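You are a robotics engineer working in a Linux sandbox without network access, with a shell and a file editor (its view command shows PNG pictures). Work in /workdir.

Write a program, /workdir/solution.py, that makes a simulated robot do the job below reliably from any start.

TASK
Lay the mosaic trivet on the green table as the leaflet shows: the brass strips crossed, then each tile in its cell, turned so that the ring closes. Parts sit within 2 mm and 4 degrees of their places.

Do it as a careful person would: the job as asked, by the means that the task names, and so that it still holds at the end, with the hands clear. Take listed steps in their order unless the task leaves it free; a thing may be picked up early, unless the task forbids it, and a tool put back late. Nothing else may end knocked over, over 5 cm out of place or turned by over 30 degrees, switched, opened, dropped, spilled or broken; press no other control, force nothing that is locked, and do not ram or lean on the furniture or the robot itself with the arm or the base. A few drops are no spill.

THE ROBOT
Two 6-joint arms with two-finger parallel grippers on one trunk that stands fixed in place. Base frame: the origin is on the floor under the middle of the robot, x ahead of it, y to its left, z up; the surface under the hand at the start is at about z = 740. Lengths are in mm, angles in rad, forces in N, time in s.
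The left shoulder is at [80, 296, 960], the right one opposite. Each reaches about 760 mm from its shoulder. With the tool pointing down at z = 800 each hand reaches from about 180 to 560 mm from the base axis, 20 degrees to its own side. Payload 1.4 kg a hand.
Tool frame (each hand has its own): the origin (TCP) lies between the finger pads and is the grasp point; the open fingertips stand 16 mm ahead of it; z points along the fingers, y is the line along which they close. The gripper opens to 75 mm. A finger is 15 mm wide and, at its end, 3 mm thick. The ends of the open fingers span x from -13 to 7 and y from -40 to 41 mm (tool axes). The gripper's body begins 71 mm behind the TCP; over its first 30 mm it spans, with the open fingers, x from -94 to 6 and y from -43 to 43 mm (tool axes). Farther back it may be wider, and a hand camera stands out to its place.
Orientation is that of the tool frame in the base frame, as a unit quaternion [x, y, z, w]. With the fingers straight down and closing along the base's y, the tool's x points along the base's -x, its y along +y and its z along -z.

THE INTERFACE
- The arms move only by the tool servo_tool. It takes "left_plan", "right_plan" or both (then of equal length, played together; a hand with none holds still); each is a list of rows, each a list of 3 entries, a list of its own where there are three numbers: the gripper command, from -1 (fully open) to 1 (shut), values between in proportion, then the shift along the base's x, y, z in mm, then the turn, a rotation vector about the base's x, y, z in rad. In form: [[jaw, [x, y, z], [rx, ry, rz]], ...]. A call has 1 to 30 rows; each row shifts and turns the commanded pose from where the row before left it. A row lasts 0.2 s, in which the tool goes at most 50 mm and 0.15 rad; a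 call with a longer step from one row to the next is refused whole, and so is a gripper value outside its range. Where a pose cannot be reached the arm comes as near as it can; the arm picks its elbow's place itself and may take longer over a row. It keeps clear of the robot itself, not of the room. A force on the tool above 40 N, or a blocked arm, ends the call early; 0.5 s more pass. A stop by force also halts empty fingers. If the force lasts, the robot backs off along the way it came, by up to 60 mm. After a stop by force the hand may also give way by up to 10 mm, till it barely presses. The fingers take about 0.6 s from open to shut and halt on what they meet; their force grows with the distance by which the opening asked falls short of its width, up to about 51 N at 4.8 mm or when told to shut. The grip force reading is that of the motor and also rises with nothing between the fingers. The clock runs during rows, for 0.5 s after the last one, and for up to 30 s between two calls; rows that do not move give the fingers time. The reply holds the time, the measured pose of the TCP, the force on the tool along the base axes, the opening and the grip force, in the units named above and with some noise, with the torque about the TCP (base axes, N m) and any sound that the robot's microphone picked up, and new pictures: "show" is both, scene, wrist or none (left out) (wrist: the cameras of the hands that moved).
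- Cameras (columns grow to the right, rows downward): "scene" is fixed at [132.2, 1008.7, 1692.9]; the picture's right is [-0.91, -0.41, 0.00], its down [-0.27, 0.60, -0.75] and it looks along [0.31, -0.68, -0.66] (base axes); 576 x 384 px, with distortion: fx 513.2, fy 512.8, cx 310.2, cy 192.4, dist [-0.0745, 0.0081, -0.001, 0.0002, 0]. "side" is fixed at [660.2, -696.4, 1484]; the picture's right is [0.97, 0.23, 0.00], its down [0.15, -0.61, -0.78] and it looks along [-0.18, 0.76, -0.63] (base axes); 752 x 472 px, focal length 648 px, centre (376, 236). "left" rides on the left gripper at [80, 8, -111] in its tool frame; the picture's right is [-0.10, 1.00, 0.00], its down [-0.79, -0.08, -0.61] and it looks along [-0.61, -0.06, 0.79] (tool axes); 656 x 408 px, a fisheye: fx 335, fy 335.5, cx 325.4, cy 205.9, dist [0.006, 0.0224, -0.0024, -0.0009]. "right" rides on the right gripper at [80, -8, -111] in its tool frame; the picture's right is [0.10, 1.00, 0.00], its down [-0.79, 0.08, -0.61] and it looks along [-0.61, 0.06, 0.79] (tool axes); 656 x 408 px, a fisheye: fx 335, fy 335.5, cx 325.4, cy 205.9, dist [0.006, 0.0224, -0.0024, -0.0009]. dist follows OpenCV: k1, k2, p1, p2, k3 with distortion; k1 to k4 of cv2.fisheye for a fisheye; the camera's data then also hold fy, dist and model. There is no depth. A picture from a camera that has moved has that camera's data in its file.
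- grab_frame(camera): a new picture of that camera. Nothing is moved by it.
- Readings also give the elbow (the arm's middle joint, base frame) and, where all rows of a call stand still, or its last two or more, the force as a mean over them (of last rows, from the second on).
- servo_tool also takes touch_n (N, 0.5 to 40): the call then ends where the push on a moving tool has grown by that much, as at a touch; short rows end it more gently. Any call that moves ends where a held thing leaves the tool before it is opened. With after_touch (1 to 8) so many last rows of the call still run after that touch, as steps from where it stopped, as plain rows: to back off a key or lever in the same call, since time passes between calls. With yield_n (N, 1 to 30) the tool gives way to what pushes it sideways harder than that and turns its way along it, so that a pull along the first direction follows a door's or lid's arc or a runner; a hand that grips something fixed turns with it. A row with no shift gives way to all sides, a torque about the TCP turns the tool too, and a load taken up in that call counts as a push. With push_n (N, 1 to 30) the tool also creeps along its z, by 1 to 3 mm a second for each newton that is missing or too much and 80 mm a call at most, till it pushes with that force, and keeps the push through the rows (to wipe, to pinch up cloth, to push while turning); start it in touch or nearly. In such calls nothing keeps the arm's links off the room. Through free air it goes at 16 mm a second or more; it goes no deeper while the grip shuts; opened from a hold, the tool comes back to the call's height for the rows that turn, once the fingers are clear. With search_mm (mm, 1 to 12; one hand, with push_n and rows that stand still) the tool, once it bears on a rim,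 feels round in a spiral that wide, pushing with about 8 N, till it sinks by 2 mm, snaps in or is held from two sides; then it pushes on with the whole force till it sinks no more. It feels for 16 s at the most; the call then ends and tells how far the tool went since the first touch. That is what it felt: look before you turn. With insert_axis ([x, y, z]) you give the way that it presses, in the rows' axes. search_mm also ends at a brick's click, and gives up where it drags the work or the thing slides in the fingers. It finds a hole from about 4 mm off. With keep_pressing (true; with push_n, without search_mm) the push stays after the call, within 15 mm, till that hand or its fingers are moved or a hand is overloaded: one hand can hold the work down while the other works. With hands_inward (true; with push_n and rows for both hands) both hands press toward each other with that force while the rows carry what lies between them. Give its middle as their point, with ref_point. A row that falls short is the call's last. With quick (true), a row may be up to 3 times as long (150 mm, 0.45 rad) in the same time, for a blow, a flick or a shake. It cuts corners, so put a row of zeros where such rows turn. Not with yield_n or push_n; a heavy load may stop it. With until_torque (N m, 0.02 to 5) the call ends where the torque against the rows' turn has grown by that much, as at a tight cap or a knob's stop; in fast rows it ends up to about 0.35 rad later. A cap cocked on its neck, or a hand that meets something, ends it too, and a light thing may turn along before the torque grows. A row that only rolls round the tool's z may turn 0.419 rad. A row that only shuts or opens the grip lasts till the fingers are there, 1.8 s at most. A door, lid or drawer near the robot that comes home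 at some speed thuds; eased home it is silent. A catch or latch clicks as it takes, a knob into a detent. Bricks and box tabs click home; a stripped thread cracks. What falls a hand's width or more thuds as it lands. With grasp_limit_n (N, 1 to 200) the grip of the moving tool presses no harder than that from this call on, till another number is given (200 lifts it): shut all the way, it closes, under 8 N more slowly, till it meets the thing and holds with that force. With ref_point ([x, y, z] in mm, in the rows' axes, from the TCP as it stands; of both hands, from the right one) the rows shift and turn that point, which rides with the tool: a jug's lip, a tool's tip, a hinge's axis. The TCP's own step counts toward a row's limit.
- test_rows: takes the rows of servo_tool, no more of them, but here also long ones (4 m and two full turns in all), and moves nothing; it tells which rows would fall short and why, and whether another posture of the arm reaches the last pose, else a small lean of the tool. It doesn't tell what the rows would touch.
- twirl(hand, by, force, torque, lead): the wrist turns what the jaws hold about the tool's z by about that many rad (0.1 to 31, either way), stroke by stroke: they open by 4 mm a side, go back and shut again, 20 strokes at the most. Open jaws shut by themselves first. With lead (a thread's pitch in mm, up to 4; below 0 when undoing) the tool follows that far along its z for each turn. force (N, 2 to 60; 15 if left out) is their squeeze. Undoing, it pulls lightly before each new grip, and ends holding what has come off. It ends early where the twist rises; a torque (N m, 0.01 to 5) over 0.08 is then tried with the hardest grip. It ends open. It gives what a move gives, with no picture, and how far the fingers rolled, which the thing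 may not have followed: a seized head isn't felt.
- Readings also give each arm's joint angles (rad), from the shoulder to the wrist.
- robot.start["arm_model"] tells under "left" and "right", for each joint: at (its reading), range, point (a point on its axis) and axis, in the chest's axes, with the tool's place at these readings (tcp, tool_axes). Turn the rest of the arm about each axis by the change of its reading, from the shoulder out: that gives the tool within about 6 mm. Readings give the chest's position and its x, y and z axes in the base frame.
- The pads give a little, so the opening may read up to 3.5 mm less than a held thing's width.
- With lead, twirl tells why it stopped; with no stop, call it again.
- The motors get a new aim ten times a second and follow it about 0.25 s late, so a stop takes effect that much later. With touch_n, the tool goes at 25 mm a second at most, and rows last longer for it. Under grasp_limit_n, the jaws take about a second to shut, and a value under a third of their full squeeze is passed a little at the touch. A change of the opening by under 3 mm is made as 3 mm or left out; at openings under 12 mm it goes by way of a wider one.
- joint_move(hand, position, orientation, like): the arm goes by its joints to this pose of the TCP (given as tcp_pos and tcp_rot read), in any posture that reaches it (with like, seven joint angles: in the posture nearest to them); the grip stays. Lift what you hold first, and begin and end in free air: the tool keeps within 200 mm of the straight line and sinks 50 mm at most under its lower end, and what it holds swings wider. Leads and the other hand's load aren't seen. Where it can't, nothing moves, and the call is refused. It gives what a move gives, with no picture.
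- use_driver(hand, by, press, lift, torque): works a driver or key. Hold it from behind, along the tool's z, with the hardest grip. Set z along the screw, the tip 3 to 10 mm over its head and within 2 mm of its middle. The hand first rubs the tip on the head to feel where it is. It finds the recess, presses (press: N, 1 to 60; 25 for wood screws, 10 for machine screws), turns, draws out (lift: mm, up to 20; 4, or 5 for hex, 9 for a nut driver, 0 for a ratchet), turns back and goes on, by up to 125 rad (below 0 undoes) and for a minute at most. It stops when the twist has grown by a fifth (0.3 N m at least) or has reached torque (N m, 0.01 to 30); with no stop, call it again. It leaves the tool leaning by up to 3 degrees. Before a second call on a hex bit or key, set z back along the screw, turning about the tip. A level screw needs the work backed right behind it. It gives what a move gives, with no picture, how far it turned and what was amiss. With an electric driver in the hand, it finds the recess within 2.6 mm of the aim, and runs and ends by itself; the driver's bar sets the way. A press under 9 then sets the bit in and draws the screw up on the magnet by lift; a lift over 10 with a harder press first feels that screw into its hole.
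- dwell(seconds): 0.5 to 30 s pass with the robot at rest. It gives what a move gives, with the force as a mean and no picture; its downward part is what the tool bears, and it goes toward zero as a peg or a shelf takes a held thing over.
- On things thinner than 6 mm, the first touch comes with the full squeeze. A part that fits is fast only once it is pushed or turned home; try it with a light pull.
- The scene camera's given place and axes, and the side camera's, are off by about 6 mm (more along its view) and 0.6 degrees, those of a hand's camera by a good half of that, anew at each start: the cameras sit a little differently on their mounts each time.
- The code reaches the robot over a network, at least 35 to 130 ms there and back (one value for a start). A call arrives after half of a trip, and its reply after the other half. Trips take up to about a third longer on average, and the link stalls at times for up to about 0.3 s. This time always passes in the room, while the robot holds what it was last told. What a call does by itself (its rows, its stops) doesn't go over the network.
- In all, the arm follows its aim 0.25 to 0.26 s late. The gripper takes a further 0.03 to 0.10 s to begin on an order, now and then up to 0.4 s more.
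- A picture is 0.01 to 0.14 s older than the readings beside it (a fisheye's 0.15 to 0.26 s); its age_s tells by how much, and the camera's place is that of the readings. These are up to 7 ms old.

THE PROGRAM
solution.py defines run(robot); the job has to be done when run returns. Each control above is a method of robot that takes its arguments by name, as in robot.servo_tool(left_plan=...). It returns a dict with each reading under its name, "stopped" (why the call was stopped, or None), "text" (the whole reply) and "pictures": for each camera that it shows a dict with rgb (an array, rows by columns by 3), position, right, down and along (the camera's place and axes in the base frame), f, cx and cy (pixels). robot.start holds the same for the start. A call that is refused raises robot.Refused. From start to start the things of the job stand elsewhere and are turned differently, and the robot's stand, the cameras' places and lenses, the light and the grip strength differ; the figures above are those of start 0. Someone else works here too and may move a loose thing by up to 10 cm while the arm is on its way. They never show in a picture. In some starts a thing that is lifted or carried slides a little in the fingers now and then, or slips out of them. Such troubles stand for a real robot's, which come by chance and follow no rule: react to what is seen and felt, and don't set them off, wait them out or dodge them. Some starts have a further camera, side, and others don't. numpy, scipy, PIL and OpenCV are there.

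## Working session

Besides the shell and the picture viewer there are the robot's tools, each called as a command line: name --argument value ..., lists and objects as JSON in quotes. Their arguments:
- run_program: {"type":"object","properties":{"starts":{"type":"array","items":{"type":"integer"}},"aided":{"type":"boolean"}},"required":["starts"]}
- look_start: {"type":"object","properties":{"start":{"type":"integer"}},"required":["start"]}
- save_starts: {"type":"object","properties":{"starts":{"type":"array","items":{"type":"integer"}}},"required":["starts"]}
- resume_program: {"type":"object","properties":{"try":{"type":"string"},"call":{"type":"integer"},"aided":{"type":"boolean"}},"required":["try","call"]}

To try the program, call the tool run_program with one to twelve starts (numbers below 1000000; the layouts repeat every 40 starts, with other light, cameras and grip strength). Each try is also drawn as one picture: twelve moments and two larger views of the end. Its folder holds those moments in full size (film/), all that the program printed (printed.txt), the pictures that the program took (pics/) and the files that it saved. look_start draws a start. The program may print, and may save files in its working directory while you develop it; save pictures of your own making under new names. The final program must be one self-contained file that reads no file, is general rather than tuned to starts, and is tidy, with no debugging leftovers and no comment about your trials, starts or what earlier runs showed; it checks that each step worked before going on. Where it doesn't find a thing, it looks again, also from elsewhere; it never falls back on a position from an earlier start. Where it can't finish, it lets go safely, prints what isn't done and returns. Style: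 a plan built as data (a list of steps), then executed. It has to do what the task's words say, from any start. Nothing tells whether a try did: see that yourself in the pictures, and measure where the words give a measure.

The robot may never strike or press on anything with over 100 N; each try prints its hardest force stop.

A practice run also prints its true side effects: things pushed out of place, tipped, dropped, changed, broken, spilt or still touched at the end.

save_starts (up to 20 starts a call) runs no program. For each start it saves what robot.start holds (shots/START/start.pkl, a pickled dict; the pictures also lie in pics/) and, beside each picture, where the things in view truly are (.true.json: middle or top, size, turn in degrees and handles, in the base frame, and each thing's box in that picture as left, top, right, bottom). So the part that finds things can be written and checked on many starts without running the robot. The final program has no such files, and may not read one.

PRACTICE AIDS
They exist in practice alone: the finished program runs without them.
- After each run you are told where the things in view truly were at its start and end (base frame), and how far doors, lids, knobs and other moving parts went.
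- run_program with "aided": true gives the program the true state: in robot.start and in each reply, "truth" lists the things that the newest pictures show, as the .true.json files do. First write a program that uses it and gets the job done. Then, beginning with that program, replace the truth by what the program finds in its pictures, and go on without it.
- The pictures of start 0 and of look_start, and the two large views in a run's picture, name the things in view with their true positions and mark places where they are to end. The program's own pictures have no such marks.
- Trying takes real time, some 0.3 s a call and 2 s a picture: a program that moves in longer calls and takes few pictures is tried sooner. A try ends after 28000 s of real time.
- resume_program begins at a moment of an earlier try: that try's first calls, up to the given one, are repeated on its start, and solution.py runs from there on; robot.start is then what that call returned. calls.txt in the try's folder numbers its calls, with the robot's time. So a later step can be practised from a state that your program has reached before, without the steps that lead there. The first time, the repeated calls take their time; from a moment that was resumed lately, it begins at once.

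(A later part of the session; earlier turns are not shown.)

```bash
cd /workdir && cat src/p3_arm.py src/p4_world.py
```

```text
# ---------------------------------------------------------------------------- arms

HANDS = ("left", "right")
TURNING_JOINTS = [0, 1, 3, 4, 5, 6]
DOWN = pose(axes=np.diag([-1.0, 1.0, -1.0]))
FINGERTIP = np.array([6.3, 0.0, 16.0])
OPEN = 75.0


def hand_pose(place, yaw, lean):
    """The tool at a place, heading along yaw with its fingers leaning forward (degrees)."""
    return pose(place) @ spin(np.radians(yaw)) @ spin(np.radians(lean), (0, -1, 0)) @ DOWN


class Arm:
    """An arm's geometry, its calibration and its last readings."""

    def __init__(self, start, hand):
        self.hand = hand
        self.side = 1 if hand == "left" else -1
        model = start["arm_model"][hand]
        chest = pose(start["chest position"], squared_up(np.transpose(start["chest axes"])))
        self.rest = np.array(model["at"])[TURNING_JOINTS]
        self.limits = np.array(model["range"])[TURNING_JOINTS].T
        self.pivots = apply(chest, np.array(model["point"])[TURNING_JOINTS])
        self.axes = unit(np.array(model["axis"])[TURNING_JOINTS] @ chest[:3, :3].T)
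        self.rest_tool = chest @ pose(model["tcp"], squared_up(np.transpose(model["tool_axes"])))
        self.errors = np.zeros(9)
        self.correction = np.eye(4)
        self.read(start)
        self.aim = self.joints
        self.sag = np.zeros(6)
        self.settlings = 0
        self.jaw = -1.0
        picture = start["pictures"][hand]
        axes = squared_up(np.transpose([picture["right"], picture["down"], picture["along"]]))
        self.mount = inverse(self.reading) @ pose(picture["position"], axes)
        self.held = None
        self.grip = None

    def read(self, reply):
        self.joints = np.array(reply[f"{self.hand}_joint angles"])[TURNING_JOINTS]
        self.reading = pose(reply[f"{self.hand}_tcp_pos"],
                            Rotation.from_quat(reply[f"{self.hand}_tcp_rot"]).as_matrix())
        self.width = reply[f"{self.hand}_width"]
        # The tool's place is read more finely than the joints are.
        tool, jacobian = self.forward(self.joints)
        weighted = jacobian.T / np.repeat([0.12, 0.0007], 3) ** 2
        self.joints += np.linalg.solve(weighted @ jacobian + np.eye(6) / 0.0006 ** 2,
                                       weighted @ world_step(tool, self.reading))

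    def forward(self, joints):
        """The tool's pose at these joint angles, and how each joint shifts and turns it."""
        link = np.eye(4)
        pivots, axes = np.empty((2, 6, 3))
        for index, angle in enumerate(joints - self.rest):
            pivots[index], axes[index] = apply(link, self.pivots[index]), link[:3, :3] @ self.axes[index]
            swing = turn(self.axes[index] * angle)
            link = link @ pose(self.pivots[index] - swing @ self.pivots[index], swing)
        tool = link @ self.rest_tool
        return tool, np.vstack([np.cross(axes, tool[:3, 3] - pivots).T, axes.T])

    def calibrated(self, joints):
        """The same for joints that read so, given the errors of their zeros and of the arm's foot."""
        tool, jacobian = self.forward(joints + self.errors[:6])
        return pose(self.errors[6:]) @ tool, jacobian

    def tool_at(self, joints):
        return self.calibrated(joints)[0]

    @property
    def tool(self):
        return self.correction @ self.tool_at(self.joints)

    def solve(self, target, seed=None):
        """Joint readings that put the tool at the target, and by how much they miss it."""
        if seed is None:
            offset = target[:3, 3] - 167 * target[:3, 2] - self.pivots[0]
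            seed = np.array([self.axes[0, 2] * np.arctan2(offset[1], offset[0]), 0.7, 1.5, 0.7, 1.57, 0.0])
        joints, scale = seed.copy(), np.array([1, 1, 1, 200, 200, 200.0])
        for _ in range(30):
            tool, jacobian = self.calibrated(joints)
            error, jacobian = world_step(tool, target) * scale, jacobian * scale[:, None]
            step = np.linalg.solve(jacobian.T @ jacobian + 30 * np.eye(6), jacobian.T @ error)
            moved = np.clip(joints + step * min(1, 0.5 / (np.abs(step).max() + 1e-9)), *self.limits)
            moved[2] = max(moved[2], 0.35)
            joints, change = moved, np.abs(moved - joints).max()
            if change < 1e-4:
                break
        return joints, np.linalg.norm(error)

    def joints_for(self, target):
        return self.solve(inverse(self.correction) @ target, self.joints)[0]

    def rows_through(self, aims, stride):
        """Rows that take the command through these joint angles, at most stride mm at a time."""
        rows = []
        for aim in aims:
            step = world_step(self.forward(self.aim)[0], self.forward(aim)[0])
            count = int(max(np.linalg.norm(step[:3]) / stride, np.linalg.norm(step[3:]) / 0.14)) + 1
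            rows += [[self.jaw, (step[:3] / count).tolist(), (step[3:] / count).tolist()]] * count
            self.aim = aim
        return rows

    def view(self, picture, joints):
        view = View(picture, self.tool_at(joints) @ self.mount)
        view.mask_hand(self.mount, self.width)
        return view

    def find_mount(self, pictures):
        """Correct the camera's place on the hand by where the fingers show in its pictures."""
        fits = [fit(View(picture, self.mount), Fingers(self.width), np.eye(4), spread(3.5, 0.3, 0.3))
                for picture in pictures]
        step = np.median([step_between(np.eye(4), seen.pose) for seen in fits], 0)
        self.mount = inverse(stepped(np.eye(4), step)) @ self.mount

# ---------------------------------------------------------------------------- finding things

ZERO_SPREAD = np.array([0.015, 0.03, 0.04, 0.06, 0.025, 0.045])
PLAY_SPREAD = np.array([0.005, 0.003, 0.004, 0.004, 0.005, 0.007])


class Grid:
    """A lattice over the table, for pictures redrawn as if seen from straight above."""

    def __init__(self, step, low=(130, -620), high=(880, 560)):
        self.step, self.low = step, np.array(low, float)
        self.places = np.stack(np.meshgrid(*(np.arange(a, b, step) for a, b in zip(low, high)),
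                                           indexing="ij"), 2)

    def points(self, height):
        return np.dstack([self.places, np.full(self.places.shape[:2], height)])

    def index(self, points):
        cells = np.round((points[..., :2] - self.low) / self.step).astype(int)
        return tuple(np.clip(cells[..., axis], 0, self.places.shape[axis] - 1) for axis in range(2))

    def stencil(self, radius, angle):
        """Coordinates, in axes turned by the angle, of the lattice points round a centre."""
        span = np.arange(-round(radius / self.step), round(radius / self.step) + 1) * self.step
        x, y = np.meshgrid(span, span, indexing="ij")
        return x * np.cos(angle) + y * np.sin(angle), y * np.cos(angle) - x * np.sin(angle)

    def peaks(self, scores, angles, least, apart):
        """Local maxima over place and angle as (score, x, y, angle), best first."""
        best = np.max(scores, 0)
        tops = (best > least) & (best == ndimage.maximum_filter(best, round(2 * apart / self.step) + 1))
        return sorted(((best[i, j], *self.places[i, j], angles[np.argmax([s[i, j] for s in scores])])
                       for i, j in np.argwhere(tops)), reverse=True)


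def correlate(image, kernel):
    return cv2.filter2D(image, -1, kernel.astype(np.float32), borderType=cv2.BORDER_CONSTANT)


def frame_candidates(view, table):
    """Places where the picture shows a dark square ring of the frame's size."""
    grid, angles = Grid(4), np.radians(np.arange(-45, 45, 5))
    pixels = view.project(grid.points(table + CORK_HEIGHT + WALL_HEIGHT - 2))
    clear = sample(view.clear, pixels)
    dark = sample((view.rgb.max(2) < 0.55 * TABLE_COLOUR[1]).astype(np.float32), pixels) * clear
    dark = cv2.GaussianBlur(dark, (0, 0), 0.8)
    scores = []
    for angle in angles:
        radius = np.max(np.abs(grid.stencil(148, angle)), 0)
        ring, beside = np.abs(radius - 84) < 5, np.abs(np.abs(radius - 84) - 17) < 4
        scores.append(correlate(dark, ring / ring.sum() - beside / beside.sum()))
    return grid.peaks(scores, angles, 0.25, 40)[:2]


def handle_evidence(view, frame):
    """How much each of the frame's four sides seems to carry the ring handle."""
    around = np.linspace(-2, 2, 16)
    circle = np.c_[np.cos(around), np.sin(around), np.zeros(16)]
    evidence = []
    for quarter in range(4):
        middle = frame @ spin(quarter * np.pi / 2) @ pose((HANDLE_MIDDLE, 0, WALL_HEIGHT - 2))
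        pixels = view.project(apply(middle, [circle * (HANDLE_RADIUS + more) for more in (-4, 12)]))
        ring, outside = sample(view.look("dark"), pixels)
        clear = sample(view.clear, pixels).min(0) > 0.99
        evidence.append((np.tanh(ring - outside) * clear).sum())
    return np.array(evidence)


def tile_candidates(view, table, grid, patterns=PATTERNS):
    """Places where a tile's pattern shows, as (score, pattern, pose)."""
    pixels = view.project(grid.points(table + 2 * TILE_HALF[2]))
    clear = sample(view.clear, pixels)
    light = np.minimum(sample(cv2.GaussianBlur(view.rgb.min(2), (0, 0), 0.8), pixels), 220) * clear
    scores, angles = {pattern: [] for pattern in patterns}, {pattern: [] for pattern in patterns}
    for angle in np.radians(np.arange(0, 90, 15)):
        x, y = grid.stencil(35, angle)
        inside = np.maximum(np.abs(x), np.abs(y)) < 24
        mean, square, seen = (correlate(image, inside / inside.sum()) for image in (light, light ** 2, clear))
        scale = (seen > 0.9) / np.sqrt((np.maximum(square - mean ** 2, 0) + 150) * inside.sum())
        for pattern in patterns:
            white = cv2.GaussianBlur(np.kron(stones(pattern), np.ones((4, 4))), (0, 0), 1.5)
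            kernel = ndimage.map_coordinates(white, 25.5 - 4 * np.array([x, y]) / STONE, order=1, mode="nearest")
            kernel = (kernel - kernel[inside].mean()) * inside
            for quarter in range(1 if pattern == "centre" else 4):
                scores[pattern].append(correlate(light, np.rot90(kernel, quarter) / np.linalg.norm(kernel)) * scale)
                angles[pattern].append(angle + quarter * np.pi / 2)
    found = [(score, pattern, pose((x, y, table + TILE_HALF[2])) @ spin(angle)) for pattern in patterns
             for score, x, y, angle in grid.peaks(scores[pattern], angles[pattern], 0.66, 14)]
    return sorted(found, key=lambda candidate: -candidate[0])


def tile_colour(view, pattern, where):
    """The tile with this pattern whose colour is nearest to what shows there, and how far off that is."""
    plain = ndimage.binary_erosion(~stones(pattern), border_value=pattern == "centre")
    points = np.array([((6 - row) * STONE, (6 - column) * STONE, TILE_HALF[2])
                       for row, column in np.argwhere(plain)])
    seen = np.median(sample(view.rgb, view.project(apply(where, points))[None])[0], 0)
    distances = {}
    for name, (its_pattern, _, colour) in TILES.items():
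        if its_pattern == pattern:
            # Light scales a colour, and sheen adds white to it.
            mix = np.c_[colour, np.full(3, 100.0)]
            amounts = np.linalg.solve(mix.T @ mix + np.diag([600, 400]), mix.T @ seen + (600, 0))
            distances[name] = np.sqrt(np.sum((mix @ amounts - seen) ** 2) + 600 * (amounts[0] - 1) ** 2
                                      + 400 * min(amounts[1], 0) ** 2 * 9)
    name = min(distances, key=distances.get)
    return name, distances[name]


def strip_candidates(views, table, grid):
    """Places where the pictures show a brass line of a strip's length, as (score, pose)."""
    points = grid.points(table + 9)
    total, weight = np.zeros((2, *points.shape[:2]), np.float32)
    for view in views:
        pixels, way = view.project(points), view.eye[:3, 3] - points
        share = sample(view.clear, pixels) * (200 * way[..., 2] / (way ** 2).sum(2)) ** 4
        total += share * np.clip(sample(view.look("brass"), pixels) - 0.6, 0, 1.5)
        weight += share
    brass = total / (weight + 1e-4)
    angles = np.radians(np.arange(-90, 90, 3))
    scores = []
    for angle in angles:
        x, y = grid.stencil(96, angle)
        line = np.clip(4 - np.abs(y), 0, 2) * (np.abs(x) < 82)
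        ends = (np.abs(y) < 4) * (np.abs(np.abs(x) - 90) < 4)
        flanks = [(np.abs(side * y - 13) < 3) * (np.abs(x) < 82) for side in (-1, 1)]
        middle = correlate(brass, line / line.sum() - 0.1 * ends / ends.sum())
        scores.append(middle - np.maximum(*(correlate(brass, flank / flank.sum()) for flank in flanks)))
    found = []
    for score, x, y, angle in grid.peaks(scores, angles, 0.2, 10):
        where = pose((x, y, table + 9)) @ spin(angle)
        line = apply(where, np.outer(np.linspace(-80, 80, 17), (1, 0, 0)))
        shared = [(np.abs(apply(inverse(other), line)[:, :2]) < (88, 9)).all(1).sum() for _, other in found]
        if max(shared, default=0) < 6:
            found.append((score, where))
    return found


def strip_fit(view, seed, table, boxes):
    """The best fit of a strip near the seed: on edge on the table or in the holder, or lying flat."""
    way = seed[:3, 3] - view.eye[:3, 3]
    doubt = np.diag(np.r_[12, 4, 2.5, np.radians([2, 2, 2.5])] ** 2)
    fits = []
    for height, roll in ((5, 0), (13, 0), (1.5, np.pi / 2)):
        where = (pose(seed[:3, 3] + way / way[2] * (table + height - seed[2, 3]))
                 @ spin(heading(seed)) @ spin(roll, AHEAD))
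        fits.append(fit(view, Strip(where), where, in_axes(doubt, turn(roll * AHEAD)), boxes))
    return max(fits, key=lambda seen: seen.support)


def notch_evidence(view, where):
    """Above zero if the strip's notches show toward its z, below zero if they show opposite."""
    face = np.sign(apply(inverse(where), view.eye[:3, 3])[1]) * STRIP_HALF[1]
    along = np.arange(-54, 54, 0.5)
    strengths = []
    for side in (1, -1):
        points = np.stack(np.broadcast_arrays(along, face, side * np.array([[2.0], [3.0], [4.0]])), 2)
        colours = sample(view.rgb, view.project(apply(where, points))).mean(0)
        odd = np.linalg.norm(colours - ndimage.median_filter(colours, (41, 1), mode="nearest"), axis=1)
        both = np.sqrt(np.prod(ndimage.uniform_filter1d(odd, 6).reshape(2, -1), 0))
        strengths.append(both[np.abs(along[:len(both)] + PITCH / 2) < 3].max() + 4)
    return np.log(strengths[0] / strengths[1])


class Clutter:
    """Whatever else is on the table. Dark patches count as flat, all others as tall."""
    flat, tall = 12.0, 100.0

    def __init__(self):
        self.grid = Grid(6)
        self.bare = np.zeros(self.grid.places.shape[:2], bool)
        self.darkness = np.zeros(self.bare.shape)
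        self.to_covered = self.to_tall = self.to_edge = np.full(self.bare.shape, np.inf)

    def note(self, view, table):
        soft = cv2.GaussianBlur(view.rgb, (0, 0), 1.2)
        red, green, blue = np.moveaxis(soft, 2, 0)
        rough = np.linalg.norm(cv2.morphologyEx(np.log(soft + 30), cv2.MORPH_GRADIENT, np.ones((3, 3))), axis=2)
        bare = ((green > red) & (green < 1.4 * red) & (green > blue) & (green < 1.5 * blue)
                & (green > 50) & (rough < 0.075) & (view.clear > 0))
        labels, _ = ndimage.label(ndimage.binary_opening(bare, iterations=3))
        bare = (labels > 0) & (np.bincount(labels.ravel()) > 1500)[labels]
        dark = (soft.max(2) < 115) & (np.ptp(soft, axis=2) < 0.4 * soft.max(2)) & (red < 1.2 * blue)
        layers = np.dstack([bare, view.clear * (dark - 0.4)]).astype(np.float32)
        bare, darkness = np.moveaxis(sample(layers, view.project(self.grid.points(table))), 2, 0)
        self.bare |= bare > 0.99
        self.darkness += darkness

    def redraw(self, known):
        """Leave out the known things (pose, half size) and work out the distances to the rest."""
        for where, half in known:
            local = apply(inverse(where), self.grid.points(where[2, 3]))
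            self.bare |= (np.abs(local) < half + 7).all(2)
        labels, _ = ndimage.label(self.bare)
        top = np.argwhere(labels == np.argmax(np.bincount(labels[self.bare])))
        beyond = cv2.fillConvexPoly(np.ones(labels.shape, np.uint8), cv2.convexHull(top[:, ::-1].astype(np.int32)), 0)
        covered = ndimage.binary_opening(~self.bare, iterations=2)
        tall = ndimage.binary_opening(covered & (self.darkness <= 0), iterations=2)
        tall &= self.grid.places[..., 0] > 210
        self.to_covered, self.to_tall, self.to_edge = (
            self.grid.step * (ndimage.distance_transform_edt(~area) - ndimage.distance_transform_edt(area))
            for area in (covered, tall, beyond > 0))

    def gaps(self, points, table):
        """How far each point is from the flat things and from the tall ones."""
        cells, heights = self.grid.index(points), points[..., 2] - table
        return (np.maximum(self.to_covered[cells], heights - self.flat),
                np.maximum(self.to_tall[cells] - 10, heights - self.tall))


class World:
    """What is known of the table, the frame and the parts, and the arms' calibration."""

    def __init__(self, start):
        self.arms = {hand: Arm(start, hand) for hand in HANDS}
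        self.table = 740.0
        self.frame = Frame()
        self.tiles = {colour: Tile(colour) for colour in TILES}
        self.strips = []
        self.clutter = Clutter()
        self.covariance = self.first_covariance()

    def first_covariance(self):
        """Doubt about each arm's errors and the frame's pose. Mid-table, a tool's place reads nearly true."""
        blocks = []
        for arm in self.arms.values():
            jacobian = arm.calibrated(arm.solve(hand_pose((450, 260 * arm.side, 860), 0, 0))[0])[1]
            causes = np.diag(np.r_[ZERO_SPREAD, 5, 5, 5])
            causes[6:, :6] = -jacobian[:3] * ZERO_SPREAD
            blocks.append(causes @ causes.T)
        return block_diag(*blocks, spread(40, 0.1, 10, height=2))

    def loose_parts(self):
        held = [arm.held for arm in self.arms.values()]
        return [part for part in [*self.tiles.values(), *self.strips]
                if part.pose is not None and part not in self.frame.parts and part not in held]

    def boxes(self, without=None):
        """Everything known that can hide something else or be in its way."""
        return ([(self.frame.pose @ where, half) for where, half in self.frame.boxes()]
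                + [(part.pose, part.half) for part in self.loose_parts() if part is not without])

    def redraw_clutter(self):
        handle = self.frame.pose @ pose((HANDLE_MIDDLE - 10, 0, 0))
        self.clutter.redraw([(self.frame.pose, np.full(3, WALL_OUTER)), (handle, np.array([30, 20, 20]))]
                            + self.boxes())

    def frame_sensitivity(self, arm, joints):
        """How the frame's apparent pose depends on the filter's state, and its scatter from joint play."""
        tool, jacobian = arm.calibrated(joints)
        lever, axes = self.frame.pose[:3, 3] - tool[:3, 3], self.frame.pose[:3, :3]
        by_joints = -np.vstack([axes.T @ (jacobian[:3] + np.cross(jacobian[3:].T, lever).T),
                                axes.T @ jacobian[3:]])
        by_arm = np.c_[by_joints, np.vstack([-axes.T, np.zeros((3, 3))])]
        sensitivity = np.hstack([by_arm * (hand == arm.hand) for hand in HANDS] + [np.eye(6)])
        return sensitivity, by_joints * PLAY_SPREAD ** 2 @ by_joints.T + spread(0.5, 0.1, 0.1)

    def calibrate(self, arm, joints, view, seen):
        """Take in a fit of the frame: refine the joint offsets and the frame's pose, and place the camera."""
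        sensitivity, scatter = self.frame_sensitivity(arm, joints)
        expected = sensitivity @ self.covariance @ sensitivity.T + scatter
        weight = seen.information @ np.linalg.inv(expected @ seen.information + np.eye(6))
        gain = self.covariance @ sensitivity.T @ weight
        surprise = step_between(self.frame.pose, seen.pose)
        dbg("    frame sup %.2f vis %.2f chi %.1f" % (seen.support, seen.visible, surprise @ weight @ surprise))  #D
        if surprise @ weight @ surprise > 25:
            return False
        change = gain @ surprise
        self.covariance = self.covariance - gain @ sensitivity @ self.covariance
        self.covariance = (self.covariance + self.covariance.T) / 2
        for index, hand in enumerate(HANDS):
            self.arms[hand].errors = self.arms[hand].errors + change[9 * index:9 * index + 9]
        apparent = stepped(self.frame.pose, expected @ weight @ surprise)
        self.frame.pose = stepped(self.frame.pose, change[18:])
        self.table = self.frame.pose[2, 3] - CORK_HEIGHT
        view.eye = self.frame.pose @ inverse(apparent) @ view.eye
        return True

    def sight_frame(self, arm, joints, view, boxes=(), doubt=0.0):
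        """Fit the frame where it is expected and calibrate on it. Tells whether it was there."""
        sensitivity, scatter = self.frame_sensitivity(arm, joints)
        expected = sensitivity @ self.covariance @ sensitivity.T + 2 * scatter + doubt
        seen = fit(view, self.frame, self.frame.pose, expected, boxes)
        show(view, self.frame, seen, boxes, "frame")  #D
        if seen.support < 0.55 or seen.visible < 0.12:
            return False
        self.covariance[18:, 18:] += doubt
        return self.calibrate(arm, joints, view, seen)

    def frame_fits(self, shots):
        """The fits of the frame, wherever it is, in those pictures (arm, joints, view) that show it well."""
        body, fits = Frame(), []
        for shot in shots:
            view = shot[2]
            for _, x, y, angle in frame_candidates(view, self.table)[:1]:
                where = pose((x, y, self.table + CORK_HEIGHT)) @ spin(angle)
                seen = fit(view, body, where, spread(6, 3, 3, 12))
                if seen.support > 0.6 and seen.visible > 0.25:
                    fits.append((inverse(view.eye) @ seen.pose, seen, shot))
        fits.sort(key=lambda entry: -entry[1].support * entry[1].visible ** 0.3 / np.linalg.norm(entry[0][:3, 3]) ** 0.5)
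        return [entry for entry in fits if entry is fits[0] or (
            np.linalg.norm((entry[1].pose - fits[0][1].pose)[:3, 3]) < 60 and np.linalg.norm(entry[0][:3, 3]) < 480)]

    def find_frame(self, shots):
        """Find the frame and its handle, and calibrate the arms on it. Tells whether it was found."""
        fits = self.frame_fits(shots)
        if not fits:
            return False
        first, known = fits[0][1].pose, self.frame.pose is not None
        self.frame.pose = pose((*first[:2, 3], self.table + CORK_HEIGHT)) @ spin(heading(first))
        for _ in range(1 if known else 2):
            fresh, placed = self.first_covariance(), []
            self.covariance = block_diag(self.covariance[:18, :18], fresh[18:, 18:]) if known else fresh
            for local, seen, (arm, joints, view) in fits:
                view.eye = arm.tool_at(joints) @ arm.mount
                quarter = spin(np.pi / 2 * round((heading(self.frame.pose) - heading(view.eye @ local)) / (np.pi / 2)))
                turned = Fit(view.eye @ local @ quarter, in_axes(seen.information, quarter[:3, :3]), 1, 1)
                if self.calibrate(arm, joints, view, turned):
                    placed.append((view, inverse(self.frame.pose) @ view.eye))
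        for arm, joints, view in shots:
            view.eye = arm.tool_at(joints) @ arm.mount
        for view, eye in placed:
            view.eye = self.frame.pose @ eye
        evidence = sum((handle_evidence(view, self.frame.pose) for view, _ in placed), np.zeros(4))
        quarter = spin(np.argmax(evidence) * np.pi / 2)
        self.frame.pose = self.frame.pose @ quarter
        axes = block_diag(np.eye(18), quarter[:3, :3], quarter[:3, :3])
        self.covariance = axes.T @ self.covariance @ axes
        dbg("frame", len(fits), self.frame.pose[:3, 3], np.degrees(heading(self.frame.pose)), evidence)  #D
        return evidence.max() > 5

    def find_tiles(self, views, height):
        """Look all over the pictures for the tiles whose place isn't known, lying so high over the table."""
        wanted, best = {colour: tile for colour, tile in self.tiles.items() if tile.pose is None}, {}
        patterns = {tile.pattern for tile in wanted.values()}
        doubt = spread(3, 6, 5, 5) if height else spread(2.5, 1, 5, 3)
        for view in views if wanted else ():
            eye, taken = view.eye[:3, 3], []
            grid = Grid(2.5, eye[:2] - 260, eye[:2] + 340)
            for _, pattern, where in tile_candidates(view, self.table + height, grid, patterns)[:14]:
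                colour, mismatch = tile_colour(view, pattern, where)
                if colour not in wanted or mismatch > 35 or any(
                        np.linalg.norm(other - where[:3, 3]) < 40 for other in taken):
                    continue
                seen = fit(view, wanted[colour], where, doubt, self.boxes())
                merit = seen.support * seen.visible / np.sqrt(np.linalg.norm(seen.pose[:3, 3] - eye))
                if seen.support > 0.58 and merit > best.get(colour, (0, None))[0]:
                    best[colour] = merit, seen.pose
                if seen.support > 0.58:
                    taken.append(seen.pose[:3, 3])
        for colour, (_, where) in best.items():
            wanted[colour].pose = where

    def find_strips(self, views):
        """Look for the strips that aren't seated yet."""
        found = []
        for score, seed in strip_candidates(views, self.table, Grid(2, (150, -600), (820, 500)))[:14]:
            line = apply(seed, np.outer(np.linspace(-85, 85, 18), AHEAD))
            cells = self.clutter.grid.index(line)
            seated = any(np.abs(apply(inverse(self.frame.pose @ part.seat), line)[:, 1]).max() < 14
                         for part in self.frame.parts if isinstance(part, Strip))
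            if seated or np.median(self.clutter.to_edge[cells]) < 20:
                continue
            nearest = sorted(views, key=lambda view: -sample(view.clear, view.project(line)[None]).mean() ** 2
                             / np.linalg.norm(view.eye[:3, 3] - seed[:3, 3]))
            seen = max((strip_fit(view, seed, self.table, self.boxes()) for view in nearest[:2]),
                       key=lambda seen: seen.support * seen.visible ** 0.3)
            merit = score * seen.support ** 3 * (0.3 + np.mean(self.clutter.to_tall[cells] > 6))
            dbg("  strip?", "%.2f %.2f %.2f" % (merit, score, seen.support), seen.pose[:3, 3])  #D
            if seen.support > 0.7 and merit > 0.15:
                found.append((merit, seen.pose))
        missing = 4 - sum(isinstance(part, Strip) for part in self.frame.parts)
        self.strips = [Strip(where) for _, where in sorted(found, key=lambda pair: -pair[0])[:missing]]

    def find_parts(self, views):
        """Find every part that isn't seated, and map the rest of what is on the table."""
        self.strips = []
        for tile in self.tiles.values():
            if tile not in self.frame.parts:
                tile.pose = None
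        for height in (0, CORK_HEIGHT, CORK_HEIGHT + WALL_HEIGHT):
            self.find_tiles(views, height)
        self.clutter = Clutter()
        for view in views:
            self.clutter.note(view, self.table)
        self.redraw_clutter()
        self.find_strips(views)
```

```bash
cd /workdir && cat src/p5_planner.py src/p6_motion.py
```

```text
# ---------------------------------------------------------------------------- choosing grasps

LEANS = (-15, 0, 10, 20, 28, 35, 42, 49)
TILE_GRIP_DEPTH, STRIP_GRIP_DEPTH = 6.5, 7.0
HOVER = 40.0
ARM_BEAM = pose((0, 0, 795)), np.array([192.0, 500.0, 50.0])

# One way to move a part: the arm, the tool's pose in the part's axes, and where the part goes.
Move = namedtuple("Move", "cost arm hold goal")


def hand_points(width):
    """Points on the outside of the fingers, the gripper's body, the camera and the wrist."""
    finger = np.array([(6.3, 2.6, 16), (-5.3, 2.6, 16), (6.3, 5, 2), (-18, 2, 2), (6.3, 7.5, -11),
                       (-30, 2, -11), (6.4, 16, -31), (6.4, 24, -51), (-55, 2, -40)]) + (0, width / 2, 0)
    body = [(6, 43, -71), (-45, 43, -71), (-94, 43, -71), (-94, 14, -71), (45, 25, -100), (92, 22, -104),
            (35, 40, -167)]
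    one = np.vstack([finger, body])
    return np.vstack([one, one * (1, -1, 1)])


def part_points(part):
    return np.array(list(product(np.linspace(-1, 1, 5), (-1, 1), (-1, 1)))) * part.half


def box_gaps(box, points):
    return (np.abs(apply(inverse(box[0]), points)) - box[1]).max(1)


def opening(part):
    return 64.0 if isinstance(part, Tile) else 26.0


def grasp_pose(top, back, lean):
    """The tool over a thing whose top is at this height, reaching down beside it."""
    middle = top + 5.8 * abs(np.sin(np.radians(lean)))
    return hand_pose((-back, 0, middle), 0, lean) @ pose((-0.5, 0, -FINGERTIP[2]))


def holds(part):
    """The tool's possible poses in the part's axes, each with a cost."""
    if isinstance(part, Tile):
        sides = [spin(quarter * np.pi / 2) for quarter in range(4)]
        top, backs = TILE_HALF[2] - TILE_GRIP_DEPTH, {0: 0.0, 12: 2.0}
    else:
        upright = spin(0 if part.pose[2, 2] > 0 else np.pi, AHEAD)
        sides = [upright, upright @ spin(np.pi)]
        top, backs = STRIP_HALF[2] - STRIP_GRIP_DEPTH, {14: 0.0, 50: 1.5}
    return [(extra + ((lean - 18) / 25) ** 2, side @ grasp_pose(top, back, lean))
            for side, (back, extra), lean in product(sides, backs.items(), LEANS)]


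class Planner:
    """Chooses arms, grasps and paths by what the arms can reach and what is in the way."""

    def __init__(self, world):
        self.world = world
        self.troubled = []

    @staticmethod
    def strain(arm, tool):
        """A cost that rises near the ends of the joints' ranges and is endless out of reach."""
        joints, miss = arm.solve(tool)
        if miss > 1:
            return np.inf
        room = np.minimum(joints - arm.limits[0], arm.limits[1] - joints)
        return (np.sum((np.maximum(0.2 - room, 0) / 0.08) ** 2) + (max(0.9 - joints[2], 0) / 0.25) ** 2
                + 0.6 * (joints[4] - np.pi / 2) ** 2 + 0.05 * joints[5] ** 2)

    def crowding(self, tool, width, boxes):
        """A cost that rises as the hand comes near anything."""
        local = hand_points(width)
        points = apply(tool, local)
        flat, tall = self.world.clutter.gaps(points, self.world.table)
        for box in boxes:
            flat = np.minimum(flat, box_gaps(box, points))
        tall = np.minimum(tall, box_gaps(ARM_BEAM, points))
        margins = 3 + 0.14 * (FINGERTIP[2] - local[:, 2])
        flat[2:16] = np.minimum(flat, points[:, 2] - self.world.table)[2:16]
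        return (2 * np.clip(1 - flat / margins, 0, 3).max() ** 2
                + 4 * np.clip(1 - tall / (margins + 12), 0, 3).max() ** 2)

    def cost(self, arm, tool, width, boxes):
        """What it costs to bring the hand down to this pose."""
        strain = self.strain(arm, tool)
        if strain < np.inf:
            strain = max(strain, self.strain(arm, pose(UP * HOVER) @ tool))
        if strain == np.inf:
            return strain
        again = sum(other is arm and np.linalg.norm(step_between(where, tool) / np.repeat([80, 0.5], 3)) < 1
                    for other, where in self.troubled)
        return strain + self.crowding(tool, width, boxes) + 3 * again

    def moves(self, part, options, goals, width):
        """The options (cost, arm, hold) that can be had with the part at one of the goals, cheapest first."""
        boxes = self.world.boxes(part)
        moves = [Move(cost + self.cost(arm, goal @ hold, width, boxes), arm, hold, goal)
                 for (cost, arm, hold), goal in product(options, goals)]
        return sorted((move for move in moves if move.cost < np.inf), key=lambda move: move.cost)

    def route(self, part, seats):
        """The next move toward a seat: straight there, or to a free spot for a better grasp."""
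        options = [(cost, arm, hold) for arm in self.world.arms.values() for cost, hold in holds(part)]
        picks = self.moves(part, options, [part.pose], opening(part))
        narrow = 2 * part.half[1]
        direct = self.moves(part, [pick[:3] for pick in picks], seats, narrow)
        if direct and direct[0].cost < 5:
            return direct[0], True
        places = self.moves(part, options, seats, narrow)
        best = Move(direct[0].cost - 3 if direct else np.inf, None, None, None)
        for first, second in product(self.shortlist(picks), self.shortlist(places)):
            if first.cost + second.cost < best.cost:
                for stop in self.moves(part, [first[:3]], self.free_spots(part), opening(part))[:12]:
                    total = stop.cost + second.cost + self.cost(
                        second.arm, stop.goal @ second.hold, opening(part), self.world.boxes(part))
                    best = min(best, stop._replace(cost=total), key=lambda move: move.cost)
        if best.arm is not None:
            return best, False
        return (direct[0], True) if direct else (None, False)

    @staticmethod
    def shortlist(moves):
        return [move for hand in HANDS for move in [move for move in moves if move.arm.hand == hand][:1]]

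    def free_spots(self, part):
        """Poses for the part on bare table within easy reach."""
        world, spots = self.world, []
        boxes = world.boxes(part)
        upright = spin(0 if part.pose[2, 2] > 0 else np.pi, AHEAD)
        for x, y, yaw in product(range(270, 420, 35), range(-240, 241, 60), range(0, 360, 30)):
            where = pose((x, y, world.table + part.half[2])) @ spin(np.radians(yaw)) @ upright
            points = apply(where, part_points(part))
            room = min([world.clutter.to_covered[world.clutter.grid.index(points)].min()]
                       + [(np.abs(apply(inverse(other), points)) - half)[:, :2].max(1).min() for other, half in boxes])
            spots.append((min(room, 45) - 0.03 * np.hypot(x - 330, y - np.clip(part.pose[1, 3], -120, 120)), where))
        return [where for _, where in sorted(spots, key=lambda spot: -spot[0])[:72]]

    def resting_place(self, arm):
        """Where the arm can set down what it holds."""
        part = arm.held
        part.pose = arm.tool @ arm.grip
        moves = self.moves(part, [(0, arm, inverse(arm.grip))], self.free_spots(part), opening(part))
        if not moves:
            raise Trouble(f"there is no room to set the {part.name} down")
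        return moves[0].goal

    def viewpoints(self, place, headings, best_lean):
        """Arms and poses from which a place is seen along the headings (degrees, cost), best first and unlike."""
        boxes, looks = self.world.boxes(), []
        for arm, (yaw, extra), lean, distance in product(self.world.arms.values(), headings,
                                                         (-15, 0, 15, 30, 42), (185, 240)):
            sight = apply(arm.mount, distance * np.array([0, -np.sin(0.3), np.cos(0.3)]))
            tool = hand_pose(place, yaw, lean) @ pose(-sight)
            strain = self.strain(arm, tool)
            if strain < np.inf and not hidden_by([ARM_BEAM], (tool @ arm.mount)[:3, 3], (place - 30 * AHEAD)[None])[0]:
                looks.append((strain + self.crowding(tool, OPEN, boxes) + extra + ((lean - best_lean) / 25) ** 2
                              + (distance - 185) / 40 + np.linalg.norm((tool - arm.tool)[:3, 3]) / 300, yaw, arm, tool))
        looks.sort(key=lambda look: look[0])
        while looks and looks[0][0] < 15:
            _, yaw, arm, tool = looks[0]
            yield arm, tool
            looks = [look for look in looks if np.cos(np.radians(look[1] - yaw)) < 0.85]

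    def views_of(self, part):
        """Viewpoints for a part: a strip from its side, a tile from above."""
        if isinstance(part, Tile):
            return self.viewpoints(part.pose[:3, 3], [(yaw, 0) for yaw in range(-120, 121, 40)], 5)
        along = np.degrees(heading(part.pose))
        return self.viewpoints(part.pose[:3, 3], [(along + side * (90 + off), (off / 30) ** 2)
                                                  for side in (-1, 1) for off in (0, -25, 25, -45, 45)], 22)

    def path(self, arm, goal):
        """Joint angles along a way to the goal that stays low, but clear of everything."""
        world, start = self.world, arm.tool_at(arm.joints)
        end = arm.solve(goal)[0]
        count = int(max(np.linalg.norm(goal[:3, 3] - start[:3, 3]) / 45, np.abs(end - arm.joints).max() / 0.25)) + 1
        if count == 1:
            return [end]
        local = hand_points(arm.width)
        if arm.held:
            local = np.vstack([local, apply(arm.grip, part_points(arm.held))])
        stations = []
        for share in np.linspace(0, 1, count + 1):
            seed = arm.joints + share * (end - arm.joints)
            tool = pose(start[:3, 3] + share * (goal - start)[:3, 3], arm.tool_at(seed)[:3, :3])
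            points = apply(tool, local)
            near_tall = world.clutter.to_tall[world.clutter.grid.index(points)] < 25
            floor = world.table + np.where(near_tall, Clutter.tall + 20, 42)
            stations.append((seed, tool, max((floor - points[:, 2]).max(), 0)))
        lifts = ndimage.maximum_filter1d([lift for _, _, lift in stations], 3)
        return [arm.solve(pose(UP * lift) @ tool, seed)[0] for (seed, tool, _), lift in zip(stations, lifts)] + [end]


# ---------------------------------------------------------------------------- moving

# A swing of each joint's command that just overcomes its friction.
TREMOR = np.array([0.011, 0.027, -0.020, 0.013, 0.014, 0.015])


class Trouble(Exception):
    """A step didn't go as meant."""


class Motion:
    """Moves the arms, allowing for their soft and sticky joints, and takes their pictures."""

    def __init__(self, robot, world, planner):
        self.robot, self.world, self.planner = robot, world, planner

    def play(self, paths, stride=40.0, rest=0, show="none"):
        """Send each arm's command through its joint angles, then rest for some rows."""
        plans = {arm: arm.rows_through(aims, stride) for arm, aims in paths.items()}
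        length = max(map(len, plans.values())) + rest
        for arm, rows in plans.items():
            rows += [[arm.jaw, [0, 0, 0], [0, 0, 0]]] * (length - len(rows))
        for first in range(0, length, 30):
            reply = self.robot.servo_tool(show=show if first + 30 >= length else "none", **{
                f"{arm.hand}_plan": rows[first:first + 30] for arm, rows in plans.items()})
            for arm in self.world.arms.values():
                arm.read(reply)
            if reply["stopped"]:
                for arm in paths:
                    arm.aim = arm.joints
                raise Trouble(reply["stopped"])
        return reply

    def pictures(self, arms):
        return self.play({arm: [] for arm in arms}, rest=1, show="wrist")["pictures"]

    def look(self, arm):
        return arm.view(self.pictures([arm])[arm.hand], arm.joints)

    def set_jaws(self, arm, width):
        jaw = 1 - 2 * width / OPEN
        if jaw != arm.jaw:
            arm.jaw = jaw
            self.play({arm: []}, rest=1)

    def park(self, arm):
        goal = hand_pose((270, 380 * arm.side, self.world.table + 200), 10 * arm.side, 0)
        if np.linalg.norm(arm.tool[:3, 3] - goal[:3, 3]) > 40:
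            self.play({arm: self.planner.path(arm, goal)})

    def travel(self, arm, goal, alone=True):
        """A long move, with the other arm out of the way."""
        for other in self.world.arms.values():
            if alone and other is not arm:
                self.park(other)
        arm.correction, arm.sag, arm.settlings = np.eye(4), arm.sag / 2, 0
        self.play({arm: [joints + arm.sag for joints in self.planner.path(arm, goal)]}, 30.0 if arm.held else 48.0)

    def glide(self, arm, legs, tail):
        """Go through nearby poses (rows, pose) with a tremor that keeps the joints from sticking."""
        aims = [arm.aim]
        for rows, target in legs:
            aims += list(np.linspace(aims[-1], arm.joints_for(target) + arm.sag, rows + 1)[1:])
        sizes = np.r_[np.ones(len(aims) - 1), np.linspace(1, 0, tail)]
        aims = aims[1:] + aims[-1:] * tail
        self.play({arm: [aim + TREMOR * size * (-1) ** row for row, (aim, size) in enumerate(zip(aims, sizes))]})
        dbg("      glide", (1000 * (arm.joints + arm.sag - aims[-1])).round(), world_step(target, arm.tool)[:3].round(1), (1000 * arm.sag).round(), level=2)  #D

    def settle(self, arm, target):
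        """Come to rest at a pose in free air, learning how far the joints hang behind their command."""
        rows = int(np.linalg.norm(world_step(arm.tool, target) * (1, 1, 1, 100, 100, 100)) / 7) + 1
        self.glide(arm, [(rows, target)], 12)
        arm.settlings += 1
        arm.sag = np.clip(arm.sag + (arm.joints_for(target) - arm.joints) / (arm.settlings + 0.8), -0.05, 0.05)

    def relax(self, arm):
        """Stop pushing."""
        self.play({arm: [arm.joints + arm.sag]}, 10.0)

    def rise(self, arm, height):
        """Go straight up."""
        goal = arm.joints_for(pose(UP * height) @ arm.tool)
        friction = np.sign(goal - arm.joints) * np.minimum(np.abs(goal - arm.joints), 0.45 * np.abs(TREMOR))
        self.play({arm: [arm.joints + arm.sag + friction, goal + arm.sag + friction]}, 8.0)
```

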